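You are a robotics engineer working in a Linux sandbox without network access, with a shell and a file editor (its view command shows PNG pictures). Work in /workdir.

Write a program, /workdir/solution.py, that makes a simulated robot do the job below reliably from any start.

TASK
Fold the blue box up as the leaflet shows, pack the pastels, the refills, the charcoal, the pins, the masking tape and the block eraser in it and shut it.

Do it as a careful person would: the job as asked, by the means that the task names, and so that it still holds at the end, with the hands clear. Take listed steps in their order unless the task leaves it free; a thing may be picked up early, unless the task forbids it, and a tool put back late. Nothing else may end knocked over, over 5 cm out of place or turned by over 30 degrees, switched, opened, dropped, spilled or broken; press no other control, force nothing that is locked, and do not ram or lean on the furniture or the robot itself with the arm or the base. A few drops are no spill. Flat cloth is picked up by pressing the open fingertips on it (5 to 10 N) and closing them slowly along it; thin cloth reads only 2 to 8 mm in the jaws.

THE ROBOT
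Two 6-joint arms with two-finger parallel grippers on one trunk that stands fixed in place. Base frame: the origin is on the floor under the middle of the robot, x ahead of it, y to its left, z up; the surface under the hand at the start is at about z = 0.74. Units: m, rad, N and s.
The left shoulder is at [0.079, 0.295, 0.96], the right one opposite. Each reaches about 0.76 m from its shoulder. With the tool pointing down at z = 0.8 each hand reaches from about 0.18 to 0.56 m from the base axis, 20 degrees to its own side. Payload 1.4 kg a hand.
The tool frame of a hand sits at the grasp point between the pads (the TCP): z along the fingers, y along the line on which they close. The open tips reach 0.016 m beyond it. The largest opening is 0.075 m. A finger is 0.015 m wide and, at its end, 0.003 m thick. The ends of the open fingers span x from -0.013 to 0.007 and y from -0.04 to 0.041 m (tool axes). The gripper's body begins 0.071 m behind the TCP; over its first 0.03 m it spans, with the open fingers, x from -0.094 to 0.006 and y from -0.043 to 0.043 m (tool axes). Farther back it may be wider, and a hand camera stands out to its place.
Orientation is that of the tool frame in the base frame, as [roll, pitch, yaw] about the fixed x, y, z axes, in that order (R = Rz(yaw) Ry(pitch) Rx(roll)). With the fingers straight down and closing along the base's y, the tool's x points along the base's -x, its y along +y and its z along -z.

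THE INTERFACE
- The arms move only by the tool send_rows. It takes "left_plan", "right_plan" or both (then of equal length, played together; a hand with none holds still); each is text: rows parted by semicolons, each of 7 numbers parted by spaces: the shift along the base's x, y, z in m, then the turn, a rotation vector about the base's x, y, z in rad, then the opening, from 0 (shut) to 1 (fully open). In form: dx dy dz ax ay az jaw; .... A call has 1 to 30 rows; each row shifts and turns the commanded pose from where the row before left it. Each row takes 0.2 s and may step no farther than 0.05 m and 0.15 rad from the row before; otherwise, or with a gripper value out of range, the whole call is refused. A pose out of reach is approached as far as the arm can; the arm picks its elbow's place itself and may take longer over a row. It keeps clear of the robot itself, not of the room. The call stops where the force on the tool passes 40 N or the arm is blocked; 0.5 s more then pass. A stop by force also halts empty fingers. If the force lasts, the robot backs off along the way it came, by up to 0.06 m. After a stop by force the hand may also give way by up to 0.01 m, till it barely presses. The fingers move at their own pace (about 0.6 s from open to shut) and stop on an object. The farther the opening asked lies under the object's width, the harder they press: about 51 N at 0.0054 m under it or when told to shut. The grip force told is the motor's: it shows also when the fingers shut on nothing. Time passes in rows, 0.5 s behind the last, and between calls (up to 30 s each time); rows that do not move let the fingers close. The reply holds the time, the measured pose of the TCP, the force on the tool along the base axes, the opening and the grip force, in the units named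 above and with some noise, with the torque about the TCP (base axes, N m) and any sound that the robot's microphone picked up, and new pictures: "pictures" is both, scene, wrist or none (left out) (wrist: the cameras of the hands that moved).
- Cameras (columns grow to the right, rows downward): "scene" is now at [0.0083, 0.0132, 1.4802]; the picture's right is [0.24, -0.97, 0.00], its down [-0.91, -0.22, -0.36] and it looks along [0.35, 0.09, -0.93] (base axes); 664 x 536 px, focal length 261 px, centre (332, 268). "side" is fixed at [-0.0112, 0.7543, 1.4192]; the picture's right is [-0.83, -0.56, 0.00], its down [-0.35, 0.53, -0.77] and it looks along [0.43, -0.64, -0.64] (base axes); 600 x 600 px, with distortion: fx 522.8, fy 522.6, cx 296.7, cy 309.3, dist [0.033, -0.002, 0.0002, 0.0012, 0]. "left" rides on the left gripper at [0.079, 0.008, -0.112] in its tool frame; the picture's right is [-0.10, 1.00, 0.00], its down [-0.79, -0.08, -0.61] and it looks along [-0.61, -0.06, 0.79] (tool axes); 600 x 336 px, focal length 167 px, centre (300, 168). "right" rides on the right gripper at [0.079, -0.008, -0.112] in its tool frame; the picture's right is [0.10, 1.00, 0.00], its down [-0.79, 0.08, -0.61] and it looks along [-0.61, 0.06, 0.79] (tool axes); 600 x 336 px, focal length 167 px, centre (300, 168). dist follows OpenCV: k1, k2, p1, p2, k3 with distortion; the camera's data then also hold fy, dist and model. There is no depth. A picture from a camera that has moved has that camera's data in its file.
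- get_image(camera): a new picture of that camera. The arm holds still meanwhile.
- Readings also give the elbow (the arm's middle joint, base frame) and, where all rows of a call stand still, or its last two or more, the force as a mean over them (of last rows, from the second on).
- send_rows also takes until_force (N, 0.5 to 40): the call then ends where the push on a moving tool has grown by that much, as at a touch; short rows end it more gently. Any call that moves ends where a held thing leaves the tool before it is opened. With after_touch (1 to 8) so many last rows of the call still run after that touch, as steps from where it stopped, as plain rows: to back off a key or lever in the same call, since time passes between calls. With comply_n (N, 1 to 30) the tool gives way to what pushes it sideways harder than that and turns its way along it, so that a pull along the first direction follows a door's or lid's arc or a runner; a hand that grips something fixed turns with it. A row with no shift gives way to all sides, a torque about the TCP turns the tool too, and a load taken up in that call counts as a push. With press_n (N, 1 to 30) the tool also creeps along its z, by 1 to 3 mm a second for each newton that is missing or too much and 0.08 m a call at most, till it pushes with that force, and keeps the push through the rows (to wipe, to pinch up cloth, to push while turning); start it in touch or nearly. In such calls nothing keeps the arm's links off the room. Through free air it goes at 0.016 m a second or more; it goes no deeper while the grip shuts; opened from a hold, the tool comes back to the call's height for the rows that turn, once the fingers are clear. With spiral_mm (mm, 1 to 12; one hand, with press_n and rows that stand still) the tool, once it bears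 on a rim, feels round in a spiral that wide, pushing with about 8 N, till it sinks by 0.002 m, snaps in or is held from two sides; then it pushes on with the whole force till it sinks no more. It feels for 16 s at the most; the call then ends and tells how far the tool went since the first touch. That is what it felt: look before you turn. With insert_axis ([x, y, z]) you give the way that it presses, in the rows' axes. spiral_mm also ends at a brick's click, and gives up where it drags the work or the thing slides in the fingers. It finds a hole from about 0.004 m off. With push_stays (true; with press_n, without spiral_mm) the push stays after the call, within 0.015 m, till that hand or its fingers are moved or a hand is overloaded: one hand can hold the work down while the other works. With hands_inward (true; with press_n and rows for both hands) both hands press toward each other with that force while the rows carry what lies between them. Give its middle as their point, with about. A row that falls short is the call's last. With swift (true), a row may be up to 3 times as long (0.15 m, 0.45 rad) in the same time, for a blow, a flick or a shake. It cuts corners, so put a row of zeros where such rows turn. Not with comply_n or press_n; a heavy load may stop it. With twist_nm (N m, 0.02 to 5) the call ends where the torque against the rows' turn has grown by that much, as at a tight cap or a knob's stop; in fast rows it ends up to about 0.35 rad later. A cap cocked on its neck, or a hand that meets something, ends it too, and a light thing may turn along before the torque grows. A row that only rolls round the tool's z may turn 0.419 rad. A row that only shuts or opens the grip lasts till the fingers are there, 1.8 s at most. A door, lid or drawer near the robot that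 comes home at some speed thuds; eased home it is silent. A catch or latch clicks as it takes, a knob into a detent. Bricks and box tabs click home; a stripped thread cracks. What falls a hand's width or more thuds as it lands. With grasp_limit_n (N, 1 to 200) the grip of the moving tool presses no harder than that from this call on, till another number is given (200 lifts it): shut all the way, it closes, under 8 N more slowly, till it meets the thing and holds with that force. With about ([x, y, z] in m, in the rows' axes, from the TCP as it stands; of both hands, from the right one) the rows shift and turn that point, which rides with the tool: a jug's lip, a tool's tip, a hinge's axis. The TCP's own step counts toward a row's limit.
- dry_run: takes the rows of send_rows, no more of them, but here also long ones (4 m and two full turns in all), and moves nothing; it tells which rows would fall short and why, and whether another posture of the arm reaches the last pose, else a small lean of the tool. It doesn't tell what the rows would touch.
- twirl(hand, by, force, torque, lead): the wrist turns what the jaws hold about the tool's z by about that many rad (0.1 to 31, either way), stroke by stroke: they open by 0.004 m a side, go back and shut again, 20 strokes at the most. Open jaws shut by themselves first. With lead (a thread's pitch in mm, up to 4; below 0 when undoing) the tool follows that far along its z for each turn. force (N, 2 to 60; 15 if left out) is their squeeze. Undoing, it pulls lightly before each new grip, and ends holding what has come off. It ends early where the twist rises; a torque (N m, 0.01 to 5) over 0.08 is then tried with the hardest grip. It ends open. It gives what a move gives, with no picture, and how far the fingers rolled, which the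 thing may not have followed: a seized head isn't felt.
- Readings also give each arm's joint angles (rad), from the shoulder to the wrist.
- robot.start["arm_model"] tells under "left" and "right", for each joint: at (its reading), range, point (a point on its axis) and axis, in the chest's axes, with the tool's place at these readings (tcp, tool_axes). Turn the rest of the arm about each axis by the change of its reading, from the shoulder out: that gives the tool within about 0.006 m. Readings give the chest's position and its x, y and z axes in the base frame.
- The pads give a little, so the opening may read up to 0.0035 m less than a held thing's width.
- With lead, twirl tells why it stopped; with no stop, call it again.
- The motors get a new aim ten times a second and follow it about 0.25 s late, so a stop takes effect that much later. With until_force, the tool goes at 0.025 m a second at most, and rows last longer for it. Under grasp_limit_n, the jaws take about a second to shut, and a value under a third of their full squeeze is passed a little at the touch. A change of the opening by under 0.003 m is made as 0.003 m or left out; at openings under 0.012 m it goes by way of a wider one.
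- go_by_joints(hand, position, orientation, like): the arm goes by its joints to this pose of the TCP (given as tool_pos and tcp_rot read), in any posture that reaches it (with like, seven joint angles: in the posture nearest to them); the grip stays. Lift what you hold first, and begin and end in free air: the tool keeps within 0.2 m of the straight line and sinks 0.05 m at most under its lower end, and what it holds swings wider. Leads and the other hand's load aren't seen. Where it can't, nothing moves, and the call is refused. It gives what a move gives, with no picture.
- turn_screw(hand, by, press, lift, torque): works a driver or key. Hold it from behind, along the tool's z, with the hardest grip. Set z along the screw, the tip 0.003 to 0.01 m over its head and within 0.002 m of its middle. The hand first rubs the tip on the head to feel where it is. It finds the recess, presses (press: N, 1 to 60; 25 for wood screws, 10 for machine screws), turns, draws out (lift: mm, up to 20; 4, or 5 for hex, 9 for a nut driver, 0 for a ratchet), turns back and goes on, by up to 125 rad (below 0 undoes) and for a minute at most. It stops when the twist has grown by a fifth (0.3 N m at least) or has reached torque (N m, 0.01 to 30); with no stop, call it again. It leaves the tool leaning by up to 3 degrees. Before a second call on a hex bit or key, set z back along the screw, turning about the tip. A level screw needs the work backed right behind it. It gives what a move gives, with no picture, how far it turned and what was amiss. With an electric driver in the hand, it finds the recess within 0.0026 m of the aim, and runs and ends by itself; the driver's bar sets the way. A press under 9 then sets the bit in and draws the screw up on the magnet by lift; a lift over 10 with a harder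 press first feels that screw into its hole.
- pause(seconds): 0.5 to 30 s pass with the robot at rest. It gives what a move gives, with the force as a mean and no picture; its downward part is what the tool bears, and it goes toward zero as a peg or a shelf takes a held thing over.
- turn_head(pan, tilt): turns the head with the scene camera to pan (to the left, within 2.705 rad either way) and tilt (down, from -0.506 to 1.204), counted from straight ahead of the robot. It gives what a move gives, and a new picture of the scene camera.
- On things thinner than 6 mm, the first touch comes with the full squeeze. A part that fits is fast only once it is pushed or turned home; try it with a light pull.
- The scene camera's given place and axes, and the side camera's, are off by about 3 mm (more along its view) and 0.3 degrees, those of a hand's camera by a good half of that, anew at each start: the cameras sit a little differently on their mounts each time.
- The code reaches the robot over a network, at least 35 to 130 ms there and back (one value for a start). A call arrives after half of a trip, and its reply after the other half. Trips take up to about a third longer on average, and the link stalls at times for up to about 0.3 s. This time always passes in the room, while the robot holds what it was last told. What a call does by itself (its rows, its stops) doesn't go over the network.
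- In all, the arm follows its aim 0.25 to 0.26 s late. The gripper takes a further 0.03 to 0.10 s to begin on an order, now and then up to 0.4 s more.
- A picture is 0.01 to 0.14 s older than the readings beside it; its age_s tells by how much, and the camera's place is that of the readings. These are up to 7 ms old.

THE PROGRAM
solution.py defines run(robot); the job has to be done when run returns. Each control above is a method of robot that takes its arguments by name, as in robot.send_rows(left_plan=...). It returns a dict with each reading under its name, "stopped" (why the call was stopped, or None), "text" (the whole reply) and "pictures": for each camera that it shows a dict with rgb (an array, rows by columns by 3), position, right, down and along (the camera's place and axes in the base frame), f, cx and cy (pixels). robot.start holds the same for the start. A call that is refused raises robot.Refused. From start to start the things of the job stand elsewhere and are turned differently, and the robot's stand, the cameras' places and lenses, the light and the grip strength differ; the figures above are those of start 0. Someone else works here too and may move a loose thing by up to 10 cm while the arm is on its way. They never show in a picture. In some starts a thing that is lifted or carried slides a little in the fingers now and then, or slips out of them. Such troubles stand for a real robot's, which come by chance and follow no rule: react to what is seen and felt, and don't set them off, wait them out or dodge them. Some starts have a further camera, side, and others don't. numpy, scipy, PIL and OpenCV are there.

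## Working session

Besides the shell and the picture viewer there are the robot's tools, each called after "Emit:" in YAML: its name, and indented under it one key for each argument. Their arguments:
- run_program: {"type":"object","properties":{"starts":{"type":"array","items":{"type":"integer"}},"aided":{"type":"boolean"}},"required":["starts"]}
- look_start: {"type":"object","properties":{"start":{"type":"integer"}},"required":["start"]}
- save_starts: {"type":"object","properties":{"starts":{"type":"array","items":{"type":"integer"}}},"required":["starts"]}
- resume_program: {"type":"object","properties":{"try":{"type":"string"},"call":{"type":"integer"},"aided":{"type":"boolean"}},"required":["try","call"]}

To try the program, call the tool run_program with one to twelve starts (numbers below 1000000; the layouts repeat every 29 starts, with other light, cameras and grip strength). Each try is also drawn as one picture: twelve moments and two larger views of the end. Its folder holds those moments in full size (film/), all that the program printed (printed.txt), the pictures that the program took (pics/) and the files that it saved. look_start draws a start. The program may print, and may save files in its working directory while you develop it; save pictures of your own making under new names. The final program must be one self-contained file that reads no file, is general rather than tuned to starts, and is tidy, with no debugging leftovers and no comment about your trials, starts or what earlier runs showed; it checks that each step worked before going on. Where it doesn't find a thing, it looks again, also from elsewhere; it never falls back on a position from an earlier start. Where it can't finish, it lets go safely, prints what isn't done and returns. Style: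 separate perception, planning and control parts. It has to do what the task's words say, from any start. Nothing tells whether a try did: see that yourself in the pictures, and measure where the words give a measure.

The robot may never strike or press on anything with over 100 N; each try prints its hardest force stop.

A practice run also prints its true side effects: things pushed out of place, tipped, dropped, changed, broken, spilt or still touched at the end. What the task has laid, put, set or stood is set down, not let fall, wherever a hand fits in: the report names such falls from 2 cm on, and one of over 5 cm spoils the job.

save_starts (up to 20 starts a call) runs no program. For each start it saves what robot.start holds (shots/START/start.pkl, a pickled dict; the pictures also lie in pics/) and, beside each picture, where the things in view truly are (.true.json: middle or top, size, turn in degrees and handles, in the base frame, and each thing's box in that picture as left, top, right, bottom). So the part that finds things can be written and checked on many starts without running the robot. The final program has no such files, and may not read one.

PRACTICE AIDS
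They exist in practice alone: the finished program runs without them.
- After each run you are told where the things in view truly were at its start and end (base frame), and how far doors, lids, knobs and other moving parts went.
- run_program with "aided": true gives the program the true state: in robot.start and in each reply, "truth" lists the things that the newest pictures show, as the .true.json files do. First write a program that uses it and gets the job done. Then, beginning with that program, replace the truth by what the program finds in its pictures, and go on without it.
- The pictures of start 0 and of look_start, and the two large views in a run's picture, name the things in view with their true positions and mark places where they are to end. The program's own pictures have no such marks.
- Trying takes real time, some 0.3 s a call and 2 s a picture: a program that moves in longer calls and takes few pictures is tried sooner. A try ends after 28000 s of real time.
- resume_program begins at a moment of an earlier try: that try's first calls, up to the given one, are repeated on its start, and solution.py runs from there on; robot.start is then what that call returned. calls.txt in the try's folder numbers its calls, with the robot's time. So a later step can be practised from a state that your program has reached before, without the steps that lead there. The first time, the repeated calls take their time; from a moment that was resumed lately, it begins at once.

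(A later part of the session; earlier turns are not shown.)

View /workdir/tmp/a.png

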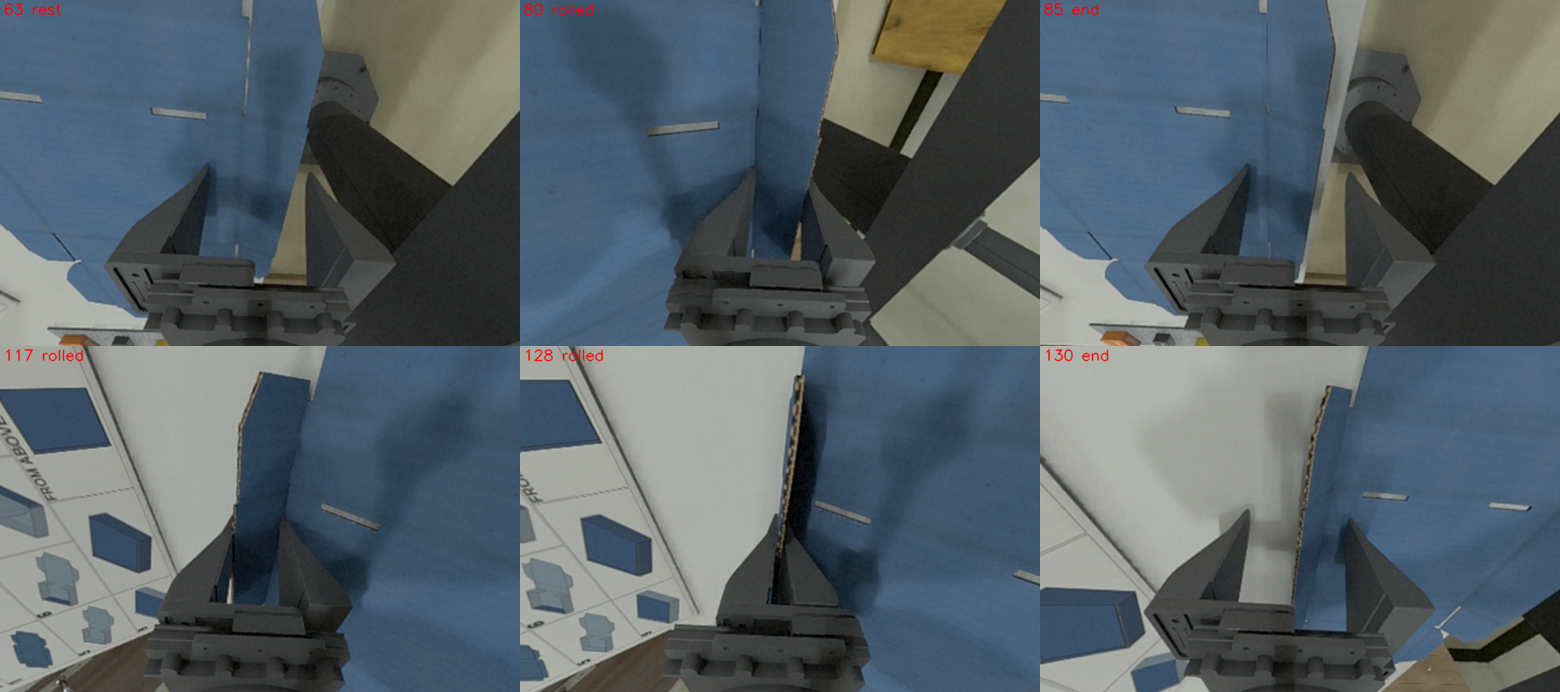

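```bash
cd /workdir; ls; ls dev; wc -l dev/*.py; cat dev/mk.sh; cat dev/base.py
```

```text
__pycache__
dev
pics
runs
shots
solution.py
start0
tmp
base.py
base0.py
e1.py
e10.py
e11.py
e12.py
e13.py
e14.py
e15.py
e2.py
e3.py
e4.py
e5.py
e6.py
e7.py
e8.py
e9.py
est.py
mk.sh
mock.py
mont.py
off.py
rig.py
sk.py
view.py
vis.py
   41 dev/base.py
   82 dev/base0.py
   18 dev/e1.py
   13 dev/e10.py
   19 dev/e11.py
   38 dev/e12.py
   10 dev/e13.py
   25 dev/e14.py
   11 dev/e15.py
   19 dev/e2.py
   15 dev/e3.py
   15 dev/e4.py
   16 dev/e5.py
   17 dev/e6.py
   18 dev/e7.py
   21 dev/e8.py
   15 dev/e9.py
   98 dev/est.py
   48 dev/mock.py
   19 dev/mont.py
   23 dev/off.py
  164 dev/rig.py
   24 dev/sk.py
   26 dev/view.py
  118 dev/vis.py
  913 total
cd /workdir; cat dev/base.py dev/vis.py dev/est.py dev/rig.py "$@" > solution.py; python3 -m py_compile solution.py
import numpy as np, cv2, pickle, time
from scipy.spatial.transform import Rotation as Rot
from scipy.optimize import least_squares
np.set_printoptions(precision=4, suppress=True, linewidth=200)
D=np.pi/180
def rv(v): return Rot.from_rotvec(v).as_matrix()
def Rx(a): return rv([a,0,0])
def Ry(a): return rv([0,a,0])
def Rz(a): return rv([0,0,a])
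def logR(R): return Rot.from_matrix(R).as_rotvec()
def rpy(a): return Rot.from_euler('xyz',a).as_matrix()
DOWN=np.diag([-1.,1,-1])
def unit(v): v=np.asarray(v,float); return v/np.linalg.norm(v)
JI=[0,1,3,4,5,6]
class Kin:
    def __init__(s,m,chest,axes):
        A=np.array(axes).T; c=np.array(chest)
        s.at=np.array(m['at'])[JI]; s.rng=np.array(m['range'])[JI]
        s.pt=np.array(m['point'])[JI]@A.T+c; ax=np.array(m['axis'])[JI]@A.T
        s.ax=ax/np.linalg.norm(ax,axis=1)[:,None]
        s.p=A@np.array(m['tcp'])+c; s.R=Rot.from_matrix(A@np.array(m['tool_axes']).T).as_matrix()
    def fk(s,q,full=False):
        R=np.eye(3); t=np.zeros(3); P=[];A=[]
        for i in range(6):
            P.append(R@s.pt[i]+t); A.append(R@s.ax[i])
            Ri=cv2.Rodrigues(s.ax[i]*(q[i]-s.at[i]))[0]
            t=R@(s.pt[i]-Ri@s.pt[i])+t; R=R@Ri
        p=R@s.p+t
        return (p,R@s.R,np.array(P),np.array(A)) if full else (p,R@s.R)
    def jac(s,q):
        p,R,P,A=s.fk(q,True)
        return p,R,np.vstack([np.cross(A,p-P).T,A.T])
    def ik(s,p,R,q0=None,n=60):
        q=np.array(s.at if q0 is None else q0,float)
        for i in range(n):
            pp,RR,J=s.jac(q)
            e=np.r_[p-pp,0.2*cv2.Rodrigues(R@RR.T)[0].ravel()]; J[3:]*=0.2
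            if np.linalg.norm(e)<2e-5: break
            d=np.linalg.solve(J.T@J+2e-5*np.eye(6),J.T@e)
            q=np.clip(q+d*min(1,0.4/max(abs(d).max(),1e-9)),s.rng[:,0],s.rng[:,1])
        return q,np.linalg.norm(e)
```

```bash
cd /workdir; cat dev/rig.py; cat dev/sk.py; cat dev/e15.py
```

```text
PLAY=np.array([1.2,4.8,3.3,14,11.5,10.5])*1e-3
KP=np.array([200,350,250,19,10.5,9.])
TIP=np.array([-0.0015,0,0.0165])
class Stop(Exception): pass
class W:
    """waypoint: pose, jaw (0..1), force (base axes) that the tool point `at` exerts"""
    def __init__(s,G=None,jaw=None,F=(0,0,0),at=TIP): s.G=G; s.jaw=jaw; s.F=np.array(F,float); s.at=np.array(at)
    def wrench(s,G): return np.r_[s.F,np.cross(G[:3,:3]@s.at,s.F)]
    def but(s,d=(0,0,0),jaw=None,F=None): return W(T(p=np.array(d)/1e3)@s.G,s.jaw if jaw is None else jaw,s.F if F is None else F,s.at)
def way(x): return x if isinstance(x,W) else W(*x) if isinstance(x,tuple) else W(x)
class Arm:
    def __init__(s,kin,h,r):
        s.kin=kin; s.h=h; s.read(r); s.bias=np.zeros(6); s.jaw=min(1,s.gap/0.075); s.rebase()
    def rebase(s): s.qd=s.q.copy(); s.qc=s.q.copy(); s.qm=s.q.copy(); s.qf=s.q.copy(); s.goal=None; s.load=np.zeros(6)
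    def read(s,r):
        h=s.h; s.q=s.kin.ik(np.array(r[h+'_tool_pos']),rpy(r[h+'_tcp_rot']),np.array(r[h+'_joint angles'])[JI])[0]
        s.gap=r[h+'_finger_gap']; s.F=np.array(r[h+'_ft_force']); s.Tq=np.array(r[h+'_wrist_torque']); s.grip=r[h+'_grip_force']
    def row(s,qd,jaw,load=np.zeros(6)):
        d=qd-s.qm; s.qf=np.where(abs(d)>3e-4,qd+s.bias+PLAY*np.clip(d/0.0015,-1,1),s.qf)
        qc=np.clip(s.qf+(s.kin.jac(qd)[2].T@load/KP if load.any() else 0),s.kin.rng[:,0]+0.002,s.kin.rng[:,1]-0.002)
        p0,R0=s.kin.fk(s.qc); p1,R1=s.kin.fk(qc)
        s.qc=qc; s.qd=qd; s.qm=np.clip(s.qm,s.qf-s.bias-PLAY,s.qf-s.bias+PLAY); s.jaw=jaw; s.load=load
        return np.r_[p1-p0,logR(R1@R0.T),jaw]
def lerp(A,B,t): return T(rod(logR(B[:3,:3]@A[:3,:3].T)*t)@A[:3,:3],A[:3,3]+(B[:3,3]-A[:3,3])*t)
class Rig:
    def __init__(s,robot):
        s.r=robot; st=robot.start; s.log=[]; s.n=0; s.t=0; s.kp=[]
        s.kin={h:Kin(st['arm_model'][h],st['chest position'],st['chest axes']) for h in HANDS}
        s.arm={h:Arm(s.kin[h],h,st) for h in HANDS}; s.cal=Cal(s.kin); s.box=None
    def pose(s,h): return s.cal.true(h,s.arm[h].q)
    def aim(s,h): a=s.arm[h]; return s.cal.true(h,a.qd) if a.goal is None else a.goal
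    def took(s,r):
        s.n+=1; s.t=r.get('time_s',s.t)
        if 'left_tool_pos' in r:
            for a in s.arm.values(): a.read(r)
        for k,v in r.items():
            if 'sound' in k or 'heard' in k: print('   SOUND',s.n,k,v)
        return r
    def go(s,left=None,right=None,step=0.035,ang=0.11,hold=0,free=(),**kw):
        P={h:[way(x) for x in (w if isinstance(w,list) else [w])] for h,w in(('left',left),('right',right)) if w is not None}
        rows={h:[] for h in P}
        for i in range(max(len(w) for w in P.values())):
            seg={}; k=1
            for h,ws in P.items():
                w=ws[min(i,len(ws)-1)]; A=s.aim(h); G=A if w.G is None else w.G; a=s.arm[h]; seg[h]=(A,G,a.jaw,a.jaw if w.jaw is None else w.jaw,a.load,w.wrench(G))
                k=max(k,int(np.ceil(max(np.linalg.norm(G[:3,3]-A[:3,3])/step,np.linalg.norm(logR(G[:3,:3]@A[:3,:3].T))/ang,np.linalg.norm(w.F-a.load[:3])/8)-1e-6)))
            for h,(A,G,j0,j1,l0,l1) in seg.items():
                a=s.arm[h]; a.goal=G
                for t in np.arange(1,k+1)/k:
                    q,e=s.cal.joints(h,lerp(A,G,t),a.qd)
                    if e>1e-3: raise RuntimeError('IK short %s %.4f %s'%(h,e,q))
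                    rows[h].append(a.row(q,j0+(j1-j0)*t,l0+(l1-l0)*t))
        return s.send(rows,hold,free,**kw)
    def send(s,rows,hold=0,free=(),**kw):
        for h in rows: rows[h]+=[np.r_[np.zeros(6),s.arm[h].jaw]]*hold
        R2={h:[] for h in rows}
        for rr in zip(*rows.values()):
            k=int(np.ceil(max(max(np.linalg.norm(r[:3])/0.0495,np.linalg.norm(r[3:6])/0.149,1e-3) for r in rr)))
            for h,r in zip(rows,rr): R2[h]+=[np.r_[r[:6]/k,r[6]]]*k
        for a in range(0,len(next(iter(R2.values()))),30):
            r=s.took(s.r.send_rows(**{h+'_plan':'; '.join(' '.join('%.5f'%x for x in row) for row in rr[a:a+30]) for h,rr in R2.items()},**kw))
            short=[v for k,v in r.items() if 'out of reach' in k]
            if r['stopped'] or short:
                print('   STOP',s.n,(r['stopped'] or '')[:90],short)
                for h in rows: s.arm[h].rebase()
                raise Stop(r['stopped'] or short)
        for h in rows:
            a=s.arm[h]; s.kp.append(np.r_[a.qc-a.q,a.kin.jac(a.q)[2].T@np.r_[a.F,a.Tq]])
            if free is True or h in free: a=s.arm[h]; a.bias+=0.7*(a.qm-a.q); a.qm=a.q.copy()
        return True
    def swing(s,left=None,right=None,step=0.09):
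        """joint-space move through free air"""
        W={h:(way(w).G,s.arm[h].jaw if way(w).jaw is None else way(w).jaw) for h,w in(('left',left),('right',right)) if w is not None}; Q={}
        for h,(G,j) in W.items():
            Q[h],e=s.cal.joints(h,G,s.kin[h].seed(G)); s.arm[h].goal=G
            if e>1e-3: raise RuntimeError('IK short swing %s %.4f %s'%(h,e,Q[h]))
        k=max(1,int(np.ceil(max(abs(Q[h]-s.arm[h].qd).max() for h in W)/step))); rows={}
        for h in W: a=s.arm[h]; q0=a.qd.copy(); rows[h]=[a.row(q0+(Q[h]-q0)*t,W[h][1]) for t in np.arange(1,k+1)/k]
        return s.send(rows,2)
    def err(s,h): A=s.aim(h); P=s.pose(h); return app(P,TIP)-app(A,TIP)
    def settle(s,*hs,tol=0.0012,n=3):
        for h in hs: a=s.arm[h]; a.bias+=0.7*(a.qm-a.q); a.qm=a.q.copy()
        for _ in range(n):
            bad=[h for h in hs if np.linalg.norm(s.err(h))>tol]
            if not bad: break
            s.go(**{h:s.aim(h) for h in bad},hold=1,free=True)
    def shoot(s,cams,loose=1):
        out=[]
        for n in cams:
            r=s.took(s.r.get_image(camera=n)); s.truth={t['name']:t for t in r.get('truth',[])}
            out.append(s.cal.view(n,r['pictures'][n],s.arm[n].q if n in HANDS else None,loose))
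        return out
    def see(s,cams,tag='',loose=1,**kw):
        V=s.shoot(cams,loose); pre=(s.box.B.copy(),dict(s.box.ang),s.cal.mu.copy(),s.cal.P.copy()); fit_box(s.cal,V,s.box,**kw)
        tag!='cal' and print('#%d'%s.n,tag,s.box.text(),' '.join('%s%d/%d'%(v['name'][0],v['n'],v['all']) for v in V))
        s.log.append(dict(n=s.n,tag=tag,V=[{k:(x if k!='c' else {a:b for a,b in x.items() if a[0]!='_'}) for k,x in v.items()} for v in V],pre=pre,B=s.box.B,ang=dict(s.box.ang),truth=s.truth,q={h:s.arm[h].q for h in HANDS},gap={h:s.arm[h].gap for h in HANDS}))
        return V
    def snap(s,cams,tag=''):
        V=s.shoot(cams); print('#%d'%s.n,tag,'TRUTH',' '.join('%s=%.0f'%(k[9:],t['now']) for k,t in s.truth.items() if 'now' in t and abs(t['now'])>0.7),s.truth.get('blue box',{}).get('centre'),s.truth.get('blue box',{}).get('yaw'),s.truth.get('blue box',{}).get('tilt'))
        s.log.append(dict(n=s.n,tag=tag,V=V,B=s.box.B,ang=dict(s.box.ang),truth=s.truth,q={h:s.arm[h].q for h in HANDS},gap={h:s.arm[h].gap for h in HANDS}))
    def show(s,tag,*hs):
        for h in hs or HANDS:
            a=s.arm[h]; Bi=inv(s.box.B); print('#%d'%s.n,tag,h[0],'tip',np.round(app(Bi@s.pose(h),TIP)*1e3,1),'err',np.round(Bi[:3,:3]@s.err(h)*1e3,1),'F',np.round(Bi[:3,:3]@a.F,1),'gap %.1f grip %.0f'%(a.gap*1e3,a.grip))
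    def mark(s,name):
        r,l=s.r,s.log; s.r=None; s.log=[]; pickle.dump(dumpable(s),open('state_%s.pkl'%name,'wb')); s.r,s.log=r,l; print('MARK',name,'call',s.n,'t %.0f'%s.t)
    def save(s): pickle.dump(s.log,open('log.pkl','wb'))
def dumpable(o):
    if type(o).__name__ in('Rig','Arm','Kin','Cal','Box'): return ('@',type(o).__name__,dumpable(o.__dict__))
    if isinstance(o,dict): return {k:dumpable(v) for k,v in o.items()}
    return o
def revive(o):
    if isinstance(o,tuple) and len(o)==3 and isinstance(o[0],str) and o[0]=='@':
        x=object.__new__(globals()[o[1]]); x.__dict__.update(revive(o[2])); return x
    if isinstance(o,dict): return {k:revive(v) for k,v in o.items()}
    return o
def resume(robot,path):
    g=revive(pickle.load(open(path,'rb'))); g.r=robot; return g
def _seed(s,G):
    w=app(G,[-0.044,0,-0.167])-s.pt[0]; az=np.arctan2(w[1],w[0]); a0=np.arctan2(*(s.pt[3]-s.pt[0])[1::-1])
    return np.array([s.at[0]+(az-a0)*s.ax[0][2],0.7,1.5,0.6,1.57,0.])
Kin.seed=_seed
SGN={'left':1,'right':-1}
def hand(p,yaw=0,tilt=0,roll=0,spin=0,at=TIP):
    """fingers lean by tilt toward heading yaw; at = tool point put on p (mm)"""
    R=Rz(yaw*D)@Ry(-tilt*D)@Rx(roll*D)@Rz(spin*D)@DOWN; return T(R,np.array(p)/1e3-R@at)
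PARK={h:T(DOWN,[0.25,0.45*SGN[h],1.0]) for h in HANDS}
def begin(robot):
    g=Rig(robot)
    g.swing(**{h:(PARK[h],1) for h in HANDS}); g.took(robot.turn_head(pan=0,tilt=1.1))
    v=g.shoot(['scene'])[0]; sc,x,y,yaw=find_blank(v); g.box=Box(x,y,yaw); g.see(['scene'],'blank %.2f'%sc)
    for k,(u,v,z,tilt,spin) in enumerate([(-20,110,120,15,0),(-60,90,80,30,40),(10,120,70,20,-35)]):
        G={}
        for h in HANDS:
            p=app(g.box.B,np.array([u,40+v*SGN[h]*1.2,z])/1e3); az=np.arctan2(p[1]-0.3*SGN[h],p[0]-0.06)/D
            G[h]=hand(p*1e3,az,tilt,0,-spin*SGN[h])
        g.swing(**G); g.see(['left','right'],'cal',move=1e-4,reaches=(25,15,8,4,2) if k==0 else (8,4,2))
    return g
def dbg(g,tag,hs,cams=('side',),pt=None):
    V=g.shoot(cams); Bi=inv(g.box.B); tr=g.truth; o='#%d %s'%(g.n,tag)
    for h in hs:
        a=g.arm[h]; P=Bi@g.pose(h); o+=' |%s '%h[0]+' '.join('%.0f,%.0f,%.1f'%tuple(app(P,[-.0015,s*a.gap/2,.0165])*1e3) for s in((1,-1) if a.gap>0.002 else (0,)))+' F%.0f,%.0f,%.0f'%tuple(Bi[:3,:3]@a.F)+' g%.1f/%.0f'%(a.gap*1e3,a.grip)
    b=tr.get('blue box')
    if b: o+=' |box %.0f,%.0f,%.0f y%.0f t%.0f'%(*np.array(b['centre'])*1e3,b['yaw'],b.get('tilt',0))
    print(o,' '.join('%s=%.0f'%(k[9:].replace(' ','_'),t['now']) for k,t in tr.items() if 'now' in t and abs(t['now'])>0.7))
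    g.log.append(dict(n=g.n,tag=tag,V=V,B=g.box.B,ang=dict(g.box.ang),truth=tr,q={h:g.arm[h].q for h in HANDS},gap={h:g.arm[h].gap for h in HANDS}))
def pt(g,p,yaw=0,tilt=0,roll=0,jaw=0,F=(0,0,0),at=TIP,B=None):
    B=g.box.B if B is None else B
    return W(B@hand(p,yaw,tilt,roll,at=np.array(at)),jaw,B[:3,:3]@np.array(F,float),at)
def where(g,h,at=TIP): return app(inv(g.box.B)@g.pose(h),at)*1e3
def azim(g,h,p,B=None):
    B=g.box.B if B is None else B; x=app(B,np.array(p)/1e3)
    return (np.arctan2(x[1]-0.3*SGN[h],x[0]-0.06)-np.arctan2(B[1,0],B[0,0]))/D
CO=np.array([0.006,0,0.0165])
def drag(g,B2):
    for it in range(3):
        B=g.box.B; d=inv(B2)@B
        if np.linalg.norm(d[:2,3])<0.006 and abs(d[1,0])<0.025: break
        spots={'left':[-50,225],'right':[-50,-100]}
        P=lambda B,z,F:{h:pt(g,spots[h]+[z],azim(g,h,spots[h]+[0],B),10,0,0.2,F(h),CO,B) for h in HANDS}; Z=lambda h:(0,0,0)
        pull=lambda h:np.r_[3.5*unit(app(inv(B)@B2,np.r_[spots[h],0]/1e3)-np.r_[spots[h],0]/1e3)[:2],-6]
        (g.go if it else g.swing)(**P(B,25,Z)); g.go(**P(B,8,Z),hold=1); g.settle(*HANDS,n=1); g.go(**P(B,2.8,lambda h:(0,0,-6)),step=0.004)
        g.go(**{h:[P(lerp(B,B2,t),2.8,pull)[h] for t in(0.02,0.5,1)]+[P(B2,2.8,lambda h:(0,0,-6))[h],P(B2,15,Z)[h]] for h in HANDS},step=0.012)
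        g.go(**P(B2,70,Z),hold=1); g.box.B=B2; g.see(['scene'],'cal',move=0.02,reaches=(30,16,8,4),learn=False); g.see(['left','right'],'drag',move=0.005,reaches=(8,4,2))
def tru(g,name): return g.truth.get('blue box '+name,{}).get('now',-99) if hasattr(g,'truth') else 99
class Crease:
    """hinge point (mm, box frame), heading of the panel when flat, its length, the hand and its heading"""
    def __init__(s,name,p,out,L,h,yaw): s.name=name; s.p=np.array([*p,0.]); s.e=np.array([np.cos(out*D),np.sin(out*D),0]); s.L=L; s.h=h; s.yaw=yaw; s.k=np.sign(np.sin((out-yaw)*D))
def straddle(g,c,d,z,gap,roll,jaw,press=0,share=0):
    at=np.array([0,-c.k*(gap/2+3*(roll>0))/1e3,0.0165]); w=pt(g,c.p-c.e*(d+3*(roll>0)*np.cos(roll*D))+[0,0,z],c.yaw,0,c.k*roll,jaw,(0,0,-press),at)
    w.at=at+[0,c.k*gap*share/1e3,0]; return w
def inner(g,c):
    p=where(g,c.h,[0,-c.k*g.arm[c.h].gap/2,0.0165]); return -(p-c.p)@c.e,p[2]
def stroke(g,c,th,top):
    h=c.h; go=lambda w,**k:g.go(**{h:w},**k); reach=c.L*np.cos(th*D); d=min(18,74-8-reach); gap=min(75,d+reach+9)
    go([straddle(g,c,d,12,gap,-2,gap/75),straddle(g,c,d,7,gap,-2,gap/75)],hold=1,grasp_limit_n=200); g.settle(h,n=2)
    go(straddle(g,c,d,2.8,gap,-2,gap/75,20,0.3),step=0.004)
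    go(straddle(g,c,d,2.8,d+reach,-2,0,20,0.3),hold=4,grasp_limit_n=12); dbg(g,'pinch',[h],[h])
    if not MOCK: d,z=inner(g,c); gap=g.arm[h].gap*1e3
    else: z=2.8; gap=d+reach
    up=c.L*np.sin(th*D); path=[]
    for roll in np.arange(2,top+1,4):
        a=roll*D+np.arcsin(min((up+d*np.sin(roll*D))/c.L,0.75)); gap=d*np.cos(roll*D)+c.L*np.cos(a-roll*D)
        path.append(straddle(g,c,d,z,gap,roll,0,18))
    go(path,ang=0.08); dbg(g,'rolled',[h],[h])
    gap=g.arm[h].gap*1e3
    if not MOCK and gap<8: return True
    go(straddle(g,c,d,z+4,75,top,1),hold=2,grasp_limit_n=200); go(straddle(g,c,18,14,75,0,1)); dbg(g,'rest',[],[h])
MOCK=globals().get('MOCK',False)
def run(robot):
    g=begin(robot)
    try:
        drag(g,boxT(0.38,g.box.B[1,3],0)); g.mark('canon'); g.swing(left=PARK['left'])
        for c in(Crease('left side',(-96.4,-30),180,47,'right',90),Crease('right side',(96.4,-40),0,47,'right',90)):
            g.go(right=straddle(g,c,18,70,75,0,1)); th=0
            for i in range(4):
                if stroke(g,c,th,34): break
                th=tru(g,c.name) if not MOCK else 20
            g.go(right=straddle(g,c,18,14,75,0,1),hold=2,grasp_limit_n=200); dbg(g,'end',[],['right']);g.go(right=straddle(g,c,18,70,75,0,1))
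    finally: g.save()
```

```bash
cd /workdir; cat dev/vis.py; cat dev/est.py
```

```text
TABLE=0.740
CARD=0.0028
def _sym(half): return half+[(-u,v) for u,v in half[::-1]]
def _panels():
    P={'base':(None,None,None,_sym([(96.4,-74.1),(96.4,74.1)])),
       'front':('base',(0,-74.1),(-1,0),_sym([(97.8,-121.2),(97.8,-74.1)])),
       'top':('front',(0,-121.2),(-1,0),_sym([(93.6,-127.9),(93.6,-121.2)])),
       'inner':('top',(0,-127.9),(-1,0),_sym([(36,-172.6),(37.5,-175.4),(68.5,-175.4),(70,-172.6),(90.5,-172.6),(93.6,-127.9)])),
       'back':('base',(0,74.1),(1,0),_sym([(96.4,74.1),(96.4,122)])),
       'lid':('back',(0,121.2),(1,0),_sym([(92.5,121.2),(92.5,259.2)])),
       'flap':('lid',(0,259.2),(1,0),_sym([(87,259.2),(75,297.5)]))}
    for n,s in(('near',-1),('far',1)):
        m=lambda pts:[(s*u,v) for u,v in pts][::s]
        P[n]=('base',(s*96.4,0),(0,-s),m([(96.4,-71.5),(143.4,-71.5),(143.4,71.5),(96.4,71.5)]))
        P[n+'_fear']=(n,(0,-70.8),(-1,0),m([(99.6,-130),(131,-130),(141.5,-110.5),(141.5,-70.8),(99.6,-70.8)]))
        P[n+'_bear']=(n,(0,70.5),(1,0),m([(99.6,70.5),(141.5,70.5),(141.5,105),(131,125),(99.6,125)]))
        P[n+'_wing']=('lid',(s*92,0),(0,-s),m([(92,127),(98.5,128),(105,132),(112,139),(121,151.5),(131,169),(131,237),(92,252)]))
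    return P
PANELS=_panels()
NAMES=[n for n in PANELS if n!='base']
def T(R=np.eye(3),p=(0,0,0)):
    M=np.eye(4); M[:3,:3]=R; M[:3,3]=p; return M
def app(M,P): return np.asarray(P)@M[:3,:3].T+M[:3,3]
def inv(M): return T(M[:3,:3].T,-M[:3,:3].T@M[:3,3])
def rod(v): return cv2.Rodrigues(np.asarray(v,float))[0]
def frames(ang):
    F={'base':np.eye(4)}
    for n in NAMES:
        par,h,a,_=PANELS[n]; h=np.array([h[0]/1e3,h[1]/1e3,CARD/2]); R=rod(np.array([a[0],a[1],0.])*ang.get(n,0)*D)
        F[n]=F[par]@T(R,h-R@h)
    return F
def boxT(x,y,yaw): return T(Rz(yaw),(x,y,TABLE))
def camT(c): 
    R=np.array([c['right'],c['down'],c['along']],float).T
    U,_,Vt=np.linalg.svd(R); return T(U@Vt,c['position'])
def pix(c,Q):
    z=np.maximum(Q[...,2],1e-3); x=Q[...,0]/z; y=Q[...,1]/z
    if 'dist' in c:
        k1,k2,p1,p2,k3=c['dist']; r2=np.minimum(x*x+y*y,2); s=1+k1*r2+k2*r2*r2
        x,y=x*s+2*p1*x*y+p2*(r2+2*x*x),y*s+p1*(r2+2*y*y)+2*p2*x*y
    return np.stack([c['f']*x+c['cx']-.5,c.get('fy',c['f'])*y+c['cy']-.5],-1)
def _samples():
    S={}
    for n,(_,_,_,poly) in PANELS.items():
        poly=np.array(poly,float)/1e3; pts=[];dirs=[]
        for a,b in zip(poly,np.roll(poly,-1,0)):
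            L=np.linalg.norm(b-a); k=int(L/0.004)
            for t in (np.arange(k)+.5)/max(k,1):
                for z in(0,CARD): pts.append([*(a+t*(b-a)),z]); dirs.append([*(b-a)/L,0])
        S[n]=(np.array(pts),np.array(dirs))
    return S
SAMPLES=_samples()
def clipz(Q,z0=0.01):
    out=[]
    for a,b in zip(Q,np.roll(Q,-1,0)):
        if a[2]>=z0: out.append(a)
        if (a[2]>=z0)!=(b[2]>=z0): out.append(a+(b-a)*(z0-a[2])/(b[2]-a[2]))
    return np.array(out)
def silhouette(c,M,F,sc=3):
    H,W=c['rgb'].shape[:2]; m=np.zeros((H*sc,W*sc),np.uint8)
    for n,(_,_,_,poly) in PANELS.items():
        P=np.array(poly)/1e3; A=app(M@F[n],np.c_[P,0*P[:,0]]); B=app(M@F[n],np.c_[P,0*P[:,0]+CARD])
        faces=[A,B]+[np.array([A[i-1],A[i],B[i],B[i-1]]) for i in range(len(P))]
        for Q in faces:
            if Q[:,2].min()<0.01: Q=clipz(Q)
            if len(Q)>2: cv2.fillPoly(m,[np.round(((pix(c,Q)+.5)*sc-.5)*16).astype(np.int32)],255,shift=4)
    return m
def look(m,p,sc=3):
    q=np.round((p+.5)*sc-.5).astype(int)
    return m[np.clip(q[...,1],0,m.shape[0]-1),np.clip(q[...,0],0,m.shape[1]-1)]>0
def outline(c,M,F):
    """silhouette samples: panel index, local point, pixel, outward normal"""
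    H,W=c['rgb'].shape[:2]; m=silhouette(c,M,F); out=[]
    for i,n in enumerate(PANELS):
        P,Dn=SAMPLES[n]; Q=app(M@F[n],P); p=pix(c,Q); t=pix(c,app(M@F[n],P+Dn*1e-3))-p
        t/=np.linalg.norm(t,axis=1)[:,None]+1e-9; nr=np.c_[t[:,1],-t[:,0]]
        nr[look(m,p+nr*1.5)]*=-1
        ok=(Q[:,2]>0.03)&(p[:,0]>4)&(p[:,0]<W-5)&(p[:,1]>4)&(p[:,1]<H-5)
        ok&=~look(m,p+nr*0.6)&~look(m,p+nr*2)&~look(m,p+nr*3.5)&look(m,p-nr*1.5)&look(m,p-nr*3)
        pr=p.reshape(-1,2,2); d=((pr[:,0]-pr[:,1])*nr[0::2]).sum(1)
        both=ok[0::2]&ok[1::2]; ok[0::2]&=~(both&(d<0)); ok[1::2]&=~(both&(d>=0))
        out.append(np.c_[np.full(ok.sum(),i),P[ok],p[ok],nr[ok]])
    o=np.vstack(out); return o[:,0].astype(int),o[:,1:4],o[:,4:6],o[:,6:8]
def maps(c):
    if '_maps' not in c:
        f=c['rgb'].astype(np.float32); s=cv2.GaussianBlur(f,(0,0),0.8)
        c['_maps']=((s[...,2]-s[...,0])/(s.sum(2)+25),cv2.GaussianBlur(f[...,0]*.6+f[...,1]*.4,(0,0),0.5))
    return c['_maps']
def edges(c,p,nr,reach):
    blue,lum=maps(c); ts=np.arange(-reach-4,reach+4.01,0.5); g=(p[:,None]+ts[None,:,None]*nr[:,None]).astype(np.float32)
    b=cv2.remap(blue,g[...,0],g[...,1],cv2.INTER_LINEAR,borderMode=cv2.BORDER_REPLICATE); l=cv2.remap(lum,g[...,0],g[...,1],cv2.INTER_LINEAR,borderMode=cv2.BORDER_REPLICATE)
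    k=np.arange(8,len(ts)-8); bi=(b[:,k-5]+b[:,k-7])/2; bo=(b[:,k+5]+b[:,k+7])/2; li=(l[:,k-4]+l[:,k-6])/2; lo=(l[:,k+4]+l[:,k+6])/2
    gr=(l[:,k+1]-l[:,k-1])/(lo+10)
    good=(bi>0.13)&(bo<0.11)&(bi-bo>0.09)&(lo>1.25*li)
    sc=np.where(good,gr*np.exp(-0.5*(ts[k]/(reach*0.9))**2),0); j=sc.argmax(1); r=np.arange(len(p)); ok=sc[r,j]>0.04; j=k[j]
    w=j[:,None]+np.arange(-3,4); gg=np.maximum(l[r[:,None],w+1]-l[r[:,None],w-1],0)**2
    return (gg*ts[w]).sum(1)/(gg.sum(1)+1e-9),ok
def fit_cam(c,M,ang={},reaches=(25,15,8,4,2.5),prior=(0.02,0.1)):
    """M: box frame -> camera frame"""
    F=frames(ang); FF=np.array([F[n] for n in PANELS]); x=np.zeros(6); c0=np.array([0,0,0.13])
    def MM(x): R=rod(x[3:]); return T(R,c0-R@c0+x[:3])@M
    for re in reaches:
        i,P,p,nr=outline(c,MM(x),F)
        if len(p)<10: return MM(x),0,9,None
        d,ok=edges(c,p,nr,re); Pb=np.einsum('nij,nj->ni',FF[i,:3,:3],P)+FF[i,:3,3]
        Pb,tg,nr=Pb[ok],(p+d[:,None]*nr)[ok],nr[ok]
        res=lambda x:np.r_[((pix(c,app(MM(x),Pb))-tg)*nr).sum(1),x[:3]/prior[0],x[3:]/prior[1]]
        s=least_squares(res,x,loss='cauchy',f_scale=max(re/5,0.5),x_scale=[.01]*3+[.05]*3,max_nfev=15); x=s.x
    r=s.fun[:-6]; cov=np.linalg.inv(s.jac.T@s.jac+1e-9*np.eye(6))
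    return MM(x),int((abs(r)<1).sum()),float(np.sqrt(np.mean(np.minimum(r*r,1)))) if len(r) else 9,cov
def draw(c,M,ang={},sc=2,extra=()):
    im=cv2.resize((255*(c['rgb'][...,::-1]/255.)**0.7).astype(np.uint8),None,fx=sc,fy=sc,interpolation=cv2.INTER_CUBIC); F=frames(ang)
    for n,(_,_,_,poly) in PANELS.items():
        P=np.array(poly)/1e3; Q=clipz(app(M@F[n],np.c_[P,0*P[:,0]+CARD]))
        if len(Q)>2: cv2.polylines(im,[np.round(((pix(c,Q)+.5)*sc-.5)*16).astype(np.int32)],True,(0,255,255),1,cv2.LINE_AA,4)
    for Q in extra:
        for q in pix(c,np.atleast_2d(Q)): cv2.circle(im,tuple(int(a) for a in (q+.5)*sc),2,(0,0,255),-1)
    return im
HANDS=('left','right')
def sk(v): return np.array([[0,-v[2],v[1]],[v[2],0,-v[0]],[-v[1],v[0],0]])
def tw(R,o,p):
    M=np.zeros((6,6)); M[:3,:3]=M[3:,3:]=R; M[:3,3:]=-sk(p-o)@R; return M
def twistT(z,o): R=rod(z[3:]); return T(R,o+z[:3]-R@o)
MASS=np.array([1.47,0.98,0.47,0.4,0.7])
class Cal:
    """Gaussian belief on how hands and cameras deviate from their readings."""
    SD=np.r_[[7,7,7,35,25,45],[1.2]*12,[0.6]*6,[2]*6,[6,6,2.5],[8,11,8],[1.0]*3,[2.5]*3]*1e-3
    MU=np.r_[[0]*18,[0,.5,.2,.2,.1,0],[0,.8,0,2.8,2.5,0],[0,0,0],[0,-15,0],[0]*6]*1e-3
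    NH=len(SD)
    def __init__(s,kin):
        s.kin=kin; n=s.NH
        s.sl={'left':slice(0,n),'right':slice(n,2*n),'scene':slice(2*n,2*n+6),'side':slice(2*n+6,2*n+12)}
        cam=[.003,.003,.005,.005,.005,.005]
        s.mu=np.r_[s.MU,s.MU,np.zeros(12)]; s.P=np.diag(np.r_[s.SD,s.SD,cam,cam]**2)
    def feats(s,h,q,camera=False):
        p,R,P,A=s.kin[h].fk(q,True); J=np.vstack([np.cross(A,p-P).T,A.T])
        com=np.array([(P[1]+P[2])/2,(P[2]+P[3])/2,P[3],P[5],p+R@[-0.044,0,-0.09]])
        g=np.array([0]+[np.cross(MASS[j-1:]@(com[j-1:]-P[j]),[0,0,-9.81])@A[j] for j in range(1,6)])
        mount=tw(R,p+R@[0.079,0,-0.112],p)*camera
        return np.c_[J,J*np.sin(2*q),J*np.cos(2*q),J*g,J*np.tanh(g/0.1),np.eye(6)[:,:3],tw(np.eye(3),P[0],p)[:,3:],mount],J
    def true(s,h,q):
        p,R=s.kin[h].fk(q); z=s.feats(h,q)[0]@s.mu[s.sl[h]]
        return T(rod(z[3:])@R,p+z[:3])
    def joints(s,h,W,q):
        for _ in range(3):
            z=s.feats(h,q)[0]@s.mu[s.sl[h]]; q0=q
            q,e=s.kin[h].ik(W[:3,3]-z[:3],rod(-z[3:])@W[:3,:3],q)
            if abs(q-q0).max()<0.02: break
        return q,e
    def view(s,name,c,q=None,loose=1):
        Phi=np.zeros((6,len(s.mu)))
        if name in HANDS:
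            Phi[:,s.sl[name]],J=s.feats(name,q,True); o=s.kin[name].fk(q)[0]
            N=(J@J.T*0.0016**2+np.diag([1e-4]*3+[1.2e-3]*3)**2)*loose**2
        else: Phi[:,s.sl[name]]=np.eye(6); o=np.array(c['position']); N=np.eye(6)*1e-9
        return dict(name=name,c=c,Phi=Phi,N=N,o=o,C0=camT(c),C=twistT(Phi@s.mu,o)@camT(c))
    def prior(s,views):
        Phi=np.vstack([v['Phi'] for v in views]); S=Phi@s.P@Phi.T
        for k,v in enumerate(views): S[6*k:6*k+6,6*k:6*k+6]+=v['N']
        return Phi,Phi@s.mu,S
    def update(s,views,z,Sz):
        Phi,m,S=s.prior(views); G=s.P@Phi.T@np.linalg.inv(S)
        s.mu=s.mu+G@(z-m); s.P=s.P-G@(S-Sz)@G.T
PAN=list(PANELS)
def _anc(n): return [] if n=='base' else [n]+_anc(PANELS[n][0])
ANC=np.array([[m in _anc(n) for m in NAMES] for n in PAN])
class Box:
    def __init__(s,x,y,yaw): s.B=boxT(x,y,yaw); s.ang={n:0. for n in NAMES}
    def yaw(s): return np.arctan2(s.B[1,0],s.B[0,0])
    def text(s): return 'box %.1f %.1f %.1f '%(s.B[0,3]*1e3,s.B[1,3]*1e3,s.yaw()/D)+' '.join('%s=%.0f'%kv for kv in s.ang.items() if abs(kv[1])>=1)
def fit_box(cal,views,box,move=0.01,free={},reaches=(12,6,3,2),learn=True,tilt=1e-4):
    Phi,m,S=cal.prior(views); nz=len(m); n=nz+6+len(NAMES)
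    sd=np.r_[move,move,tilt*0.1+1e-4,tilt,tilt,move*6,[free.get(k,0.3)*D for k in NAMES]]
    H0=np.zeros((n,n)); H0[:nz,:nz]=np.linalg.inv(S); H0[nz:,nz:]=np.diag(sd**-2)
    x0=np.r_[m,np.zeros(6),[box.ang[k]*D for k in NAMES]]; x=x0.copy(); B0=boxT(*box.B[:2,3],box.yaw())
    def state(x):
        B=twistT(x[nz:nz+6],B0[:3,3])@B0; ang=dict(zip(NAMES,x[nz+6:]/D)); F=frames(ang)
        return B,ang,F,[twistT(x[6*k:6*k+6],v['o'])@v['C0'] for k,v in enumerate(views)]
    for re in reaches:
        B,ang,F,Cs=state(x); M=[]
        for v,C in zip(views,Cs):
            r=re if v['name'] in HANDS else max(re*0.5,2)
            i,P,p,nr=outline(v['c'],inv(C)@B,F)
            d,ok=edges(v['c'],p,nr,r) if len(p) else (np.zeros(0),np.zeros(0,bool))
            M.append((i[ok],P[ok],(p+d[:,None]*nr)[ok],nr[ok],max(r/5,0.5))); v['all']=len(p)
        for it in range(5):
            B,ang,F,Cs=state(x); FF=np.array([B@F[k] for k in PAN]); H=H0.copy(); gr=H0@(x0-x)
            hp=np.array([app(B@F[k],[PANELS[k][1][0]/1e3,PANELS[k][1][1]/1e3,CARD/2]) for k in NAMES])
            ha=np.array([(B@F[k])[:3,:3]@[*PANELS[k][2],0] for k in NAMES])
            for k,(v,C,(i,P,tg,nr,fs)) in enumerate(zip(views,Cs,M)):
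                X=np.einsum('nij,nj->ni',FF[i,:3,:3],P)+FF[i,:3,3]; Q=app(inv(C),X)
                r=((tg-pix(v['c'],Q))*nr).sum(1); f=v['c']['f']/Q[:,2]
                G=np.c_[nr*f[:,None],-f*(nr*Q[:,:2]).sum(1)/Q[:,2]]@C[:3,:3].T
                J=np.zeros((len(r),n)); J[:,6*k:6*k+6]=-np.c_[G,np.cross(X-v['o']-x[6*k:6*k+3],G)]
                J[:,nz:nz+6]=np.c_[G,np.cross(X-B[:3,3],G)]
                J[:,nz+6:]=np.einsum('nkj,nj->nk',np.cross(ha,X[:,None]-hp),G)*ANC[i]
                w=1/(1+(r/fs)**2)/0.45**2; H+=J.T@(J*w[:,None]); gr+=J.T@(w*r)
                v['n']=int((abs(r)<0.8).sum()); v['m']=len(r); v['C']=C
            x=x+np.linalg.solve(H,gr)
    box.B,box.ang,_,Cs=state(x); cov=np.linalg.inv(H); box.sd=dict(zip(NAMES,np.sqrt(np.diag(cov))[nz+6:]/D))
    for v,C in zip(views,Cs): v['C']=C
    if learn: cal.update(views,x[:nz],cov[:nz,:nz])
    return x
def topview(c,C,xs,ys,z):
    X,Y=np.meshgrid(xs,ys,indexing='ij'); Q=app(inv(C),np.stack([X,Y,0*X+z],-1)); return pix(c,Q).astype(np.float32)
def find_blank(v):
    res=0.004; xs=np.arange(-0.1,1.0,res); ys=np.arange(-0.8,0.8,res); g=topview(v['c'],v['C'],xs,ys,TABLE)
    b=(cv2.remap(maps(v['c'])[0],g[...,0],g[...,1],cv2.INTER_LINEAR)>0.13).astype(np.float32); best=(-9,); r=90
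    for yaw in np.arange(-90,91,3)*D:
        t=np.zeros((2*r+1,2*r+1),np.uint8)
        for _,_,_,poly in PANELS.values():
            P=(np.array(poly)/1e3@Rz(yaw)[:2,:2].T)/res+r; cv2.fillPoly(t,[np.round(P[:,::-1]*16).astype(np.int32)],1,shift=4)
        t=(2.*t-cv2.dilate(t,np.ones((9,9),np.uint8))).astype(np.float32)
        sc=cv2.matchTemplate(b,t,cv2.TM_CCORR)/(t>0).sum(); i,j=np.unravel_index(sc.argmax(),sc.shape)
        if sc[i,j]>best[0]: best=(sc[i,j],xs[i+r],ys[j+r],yaw)
    return best
```

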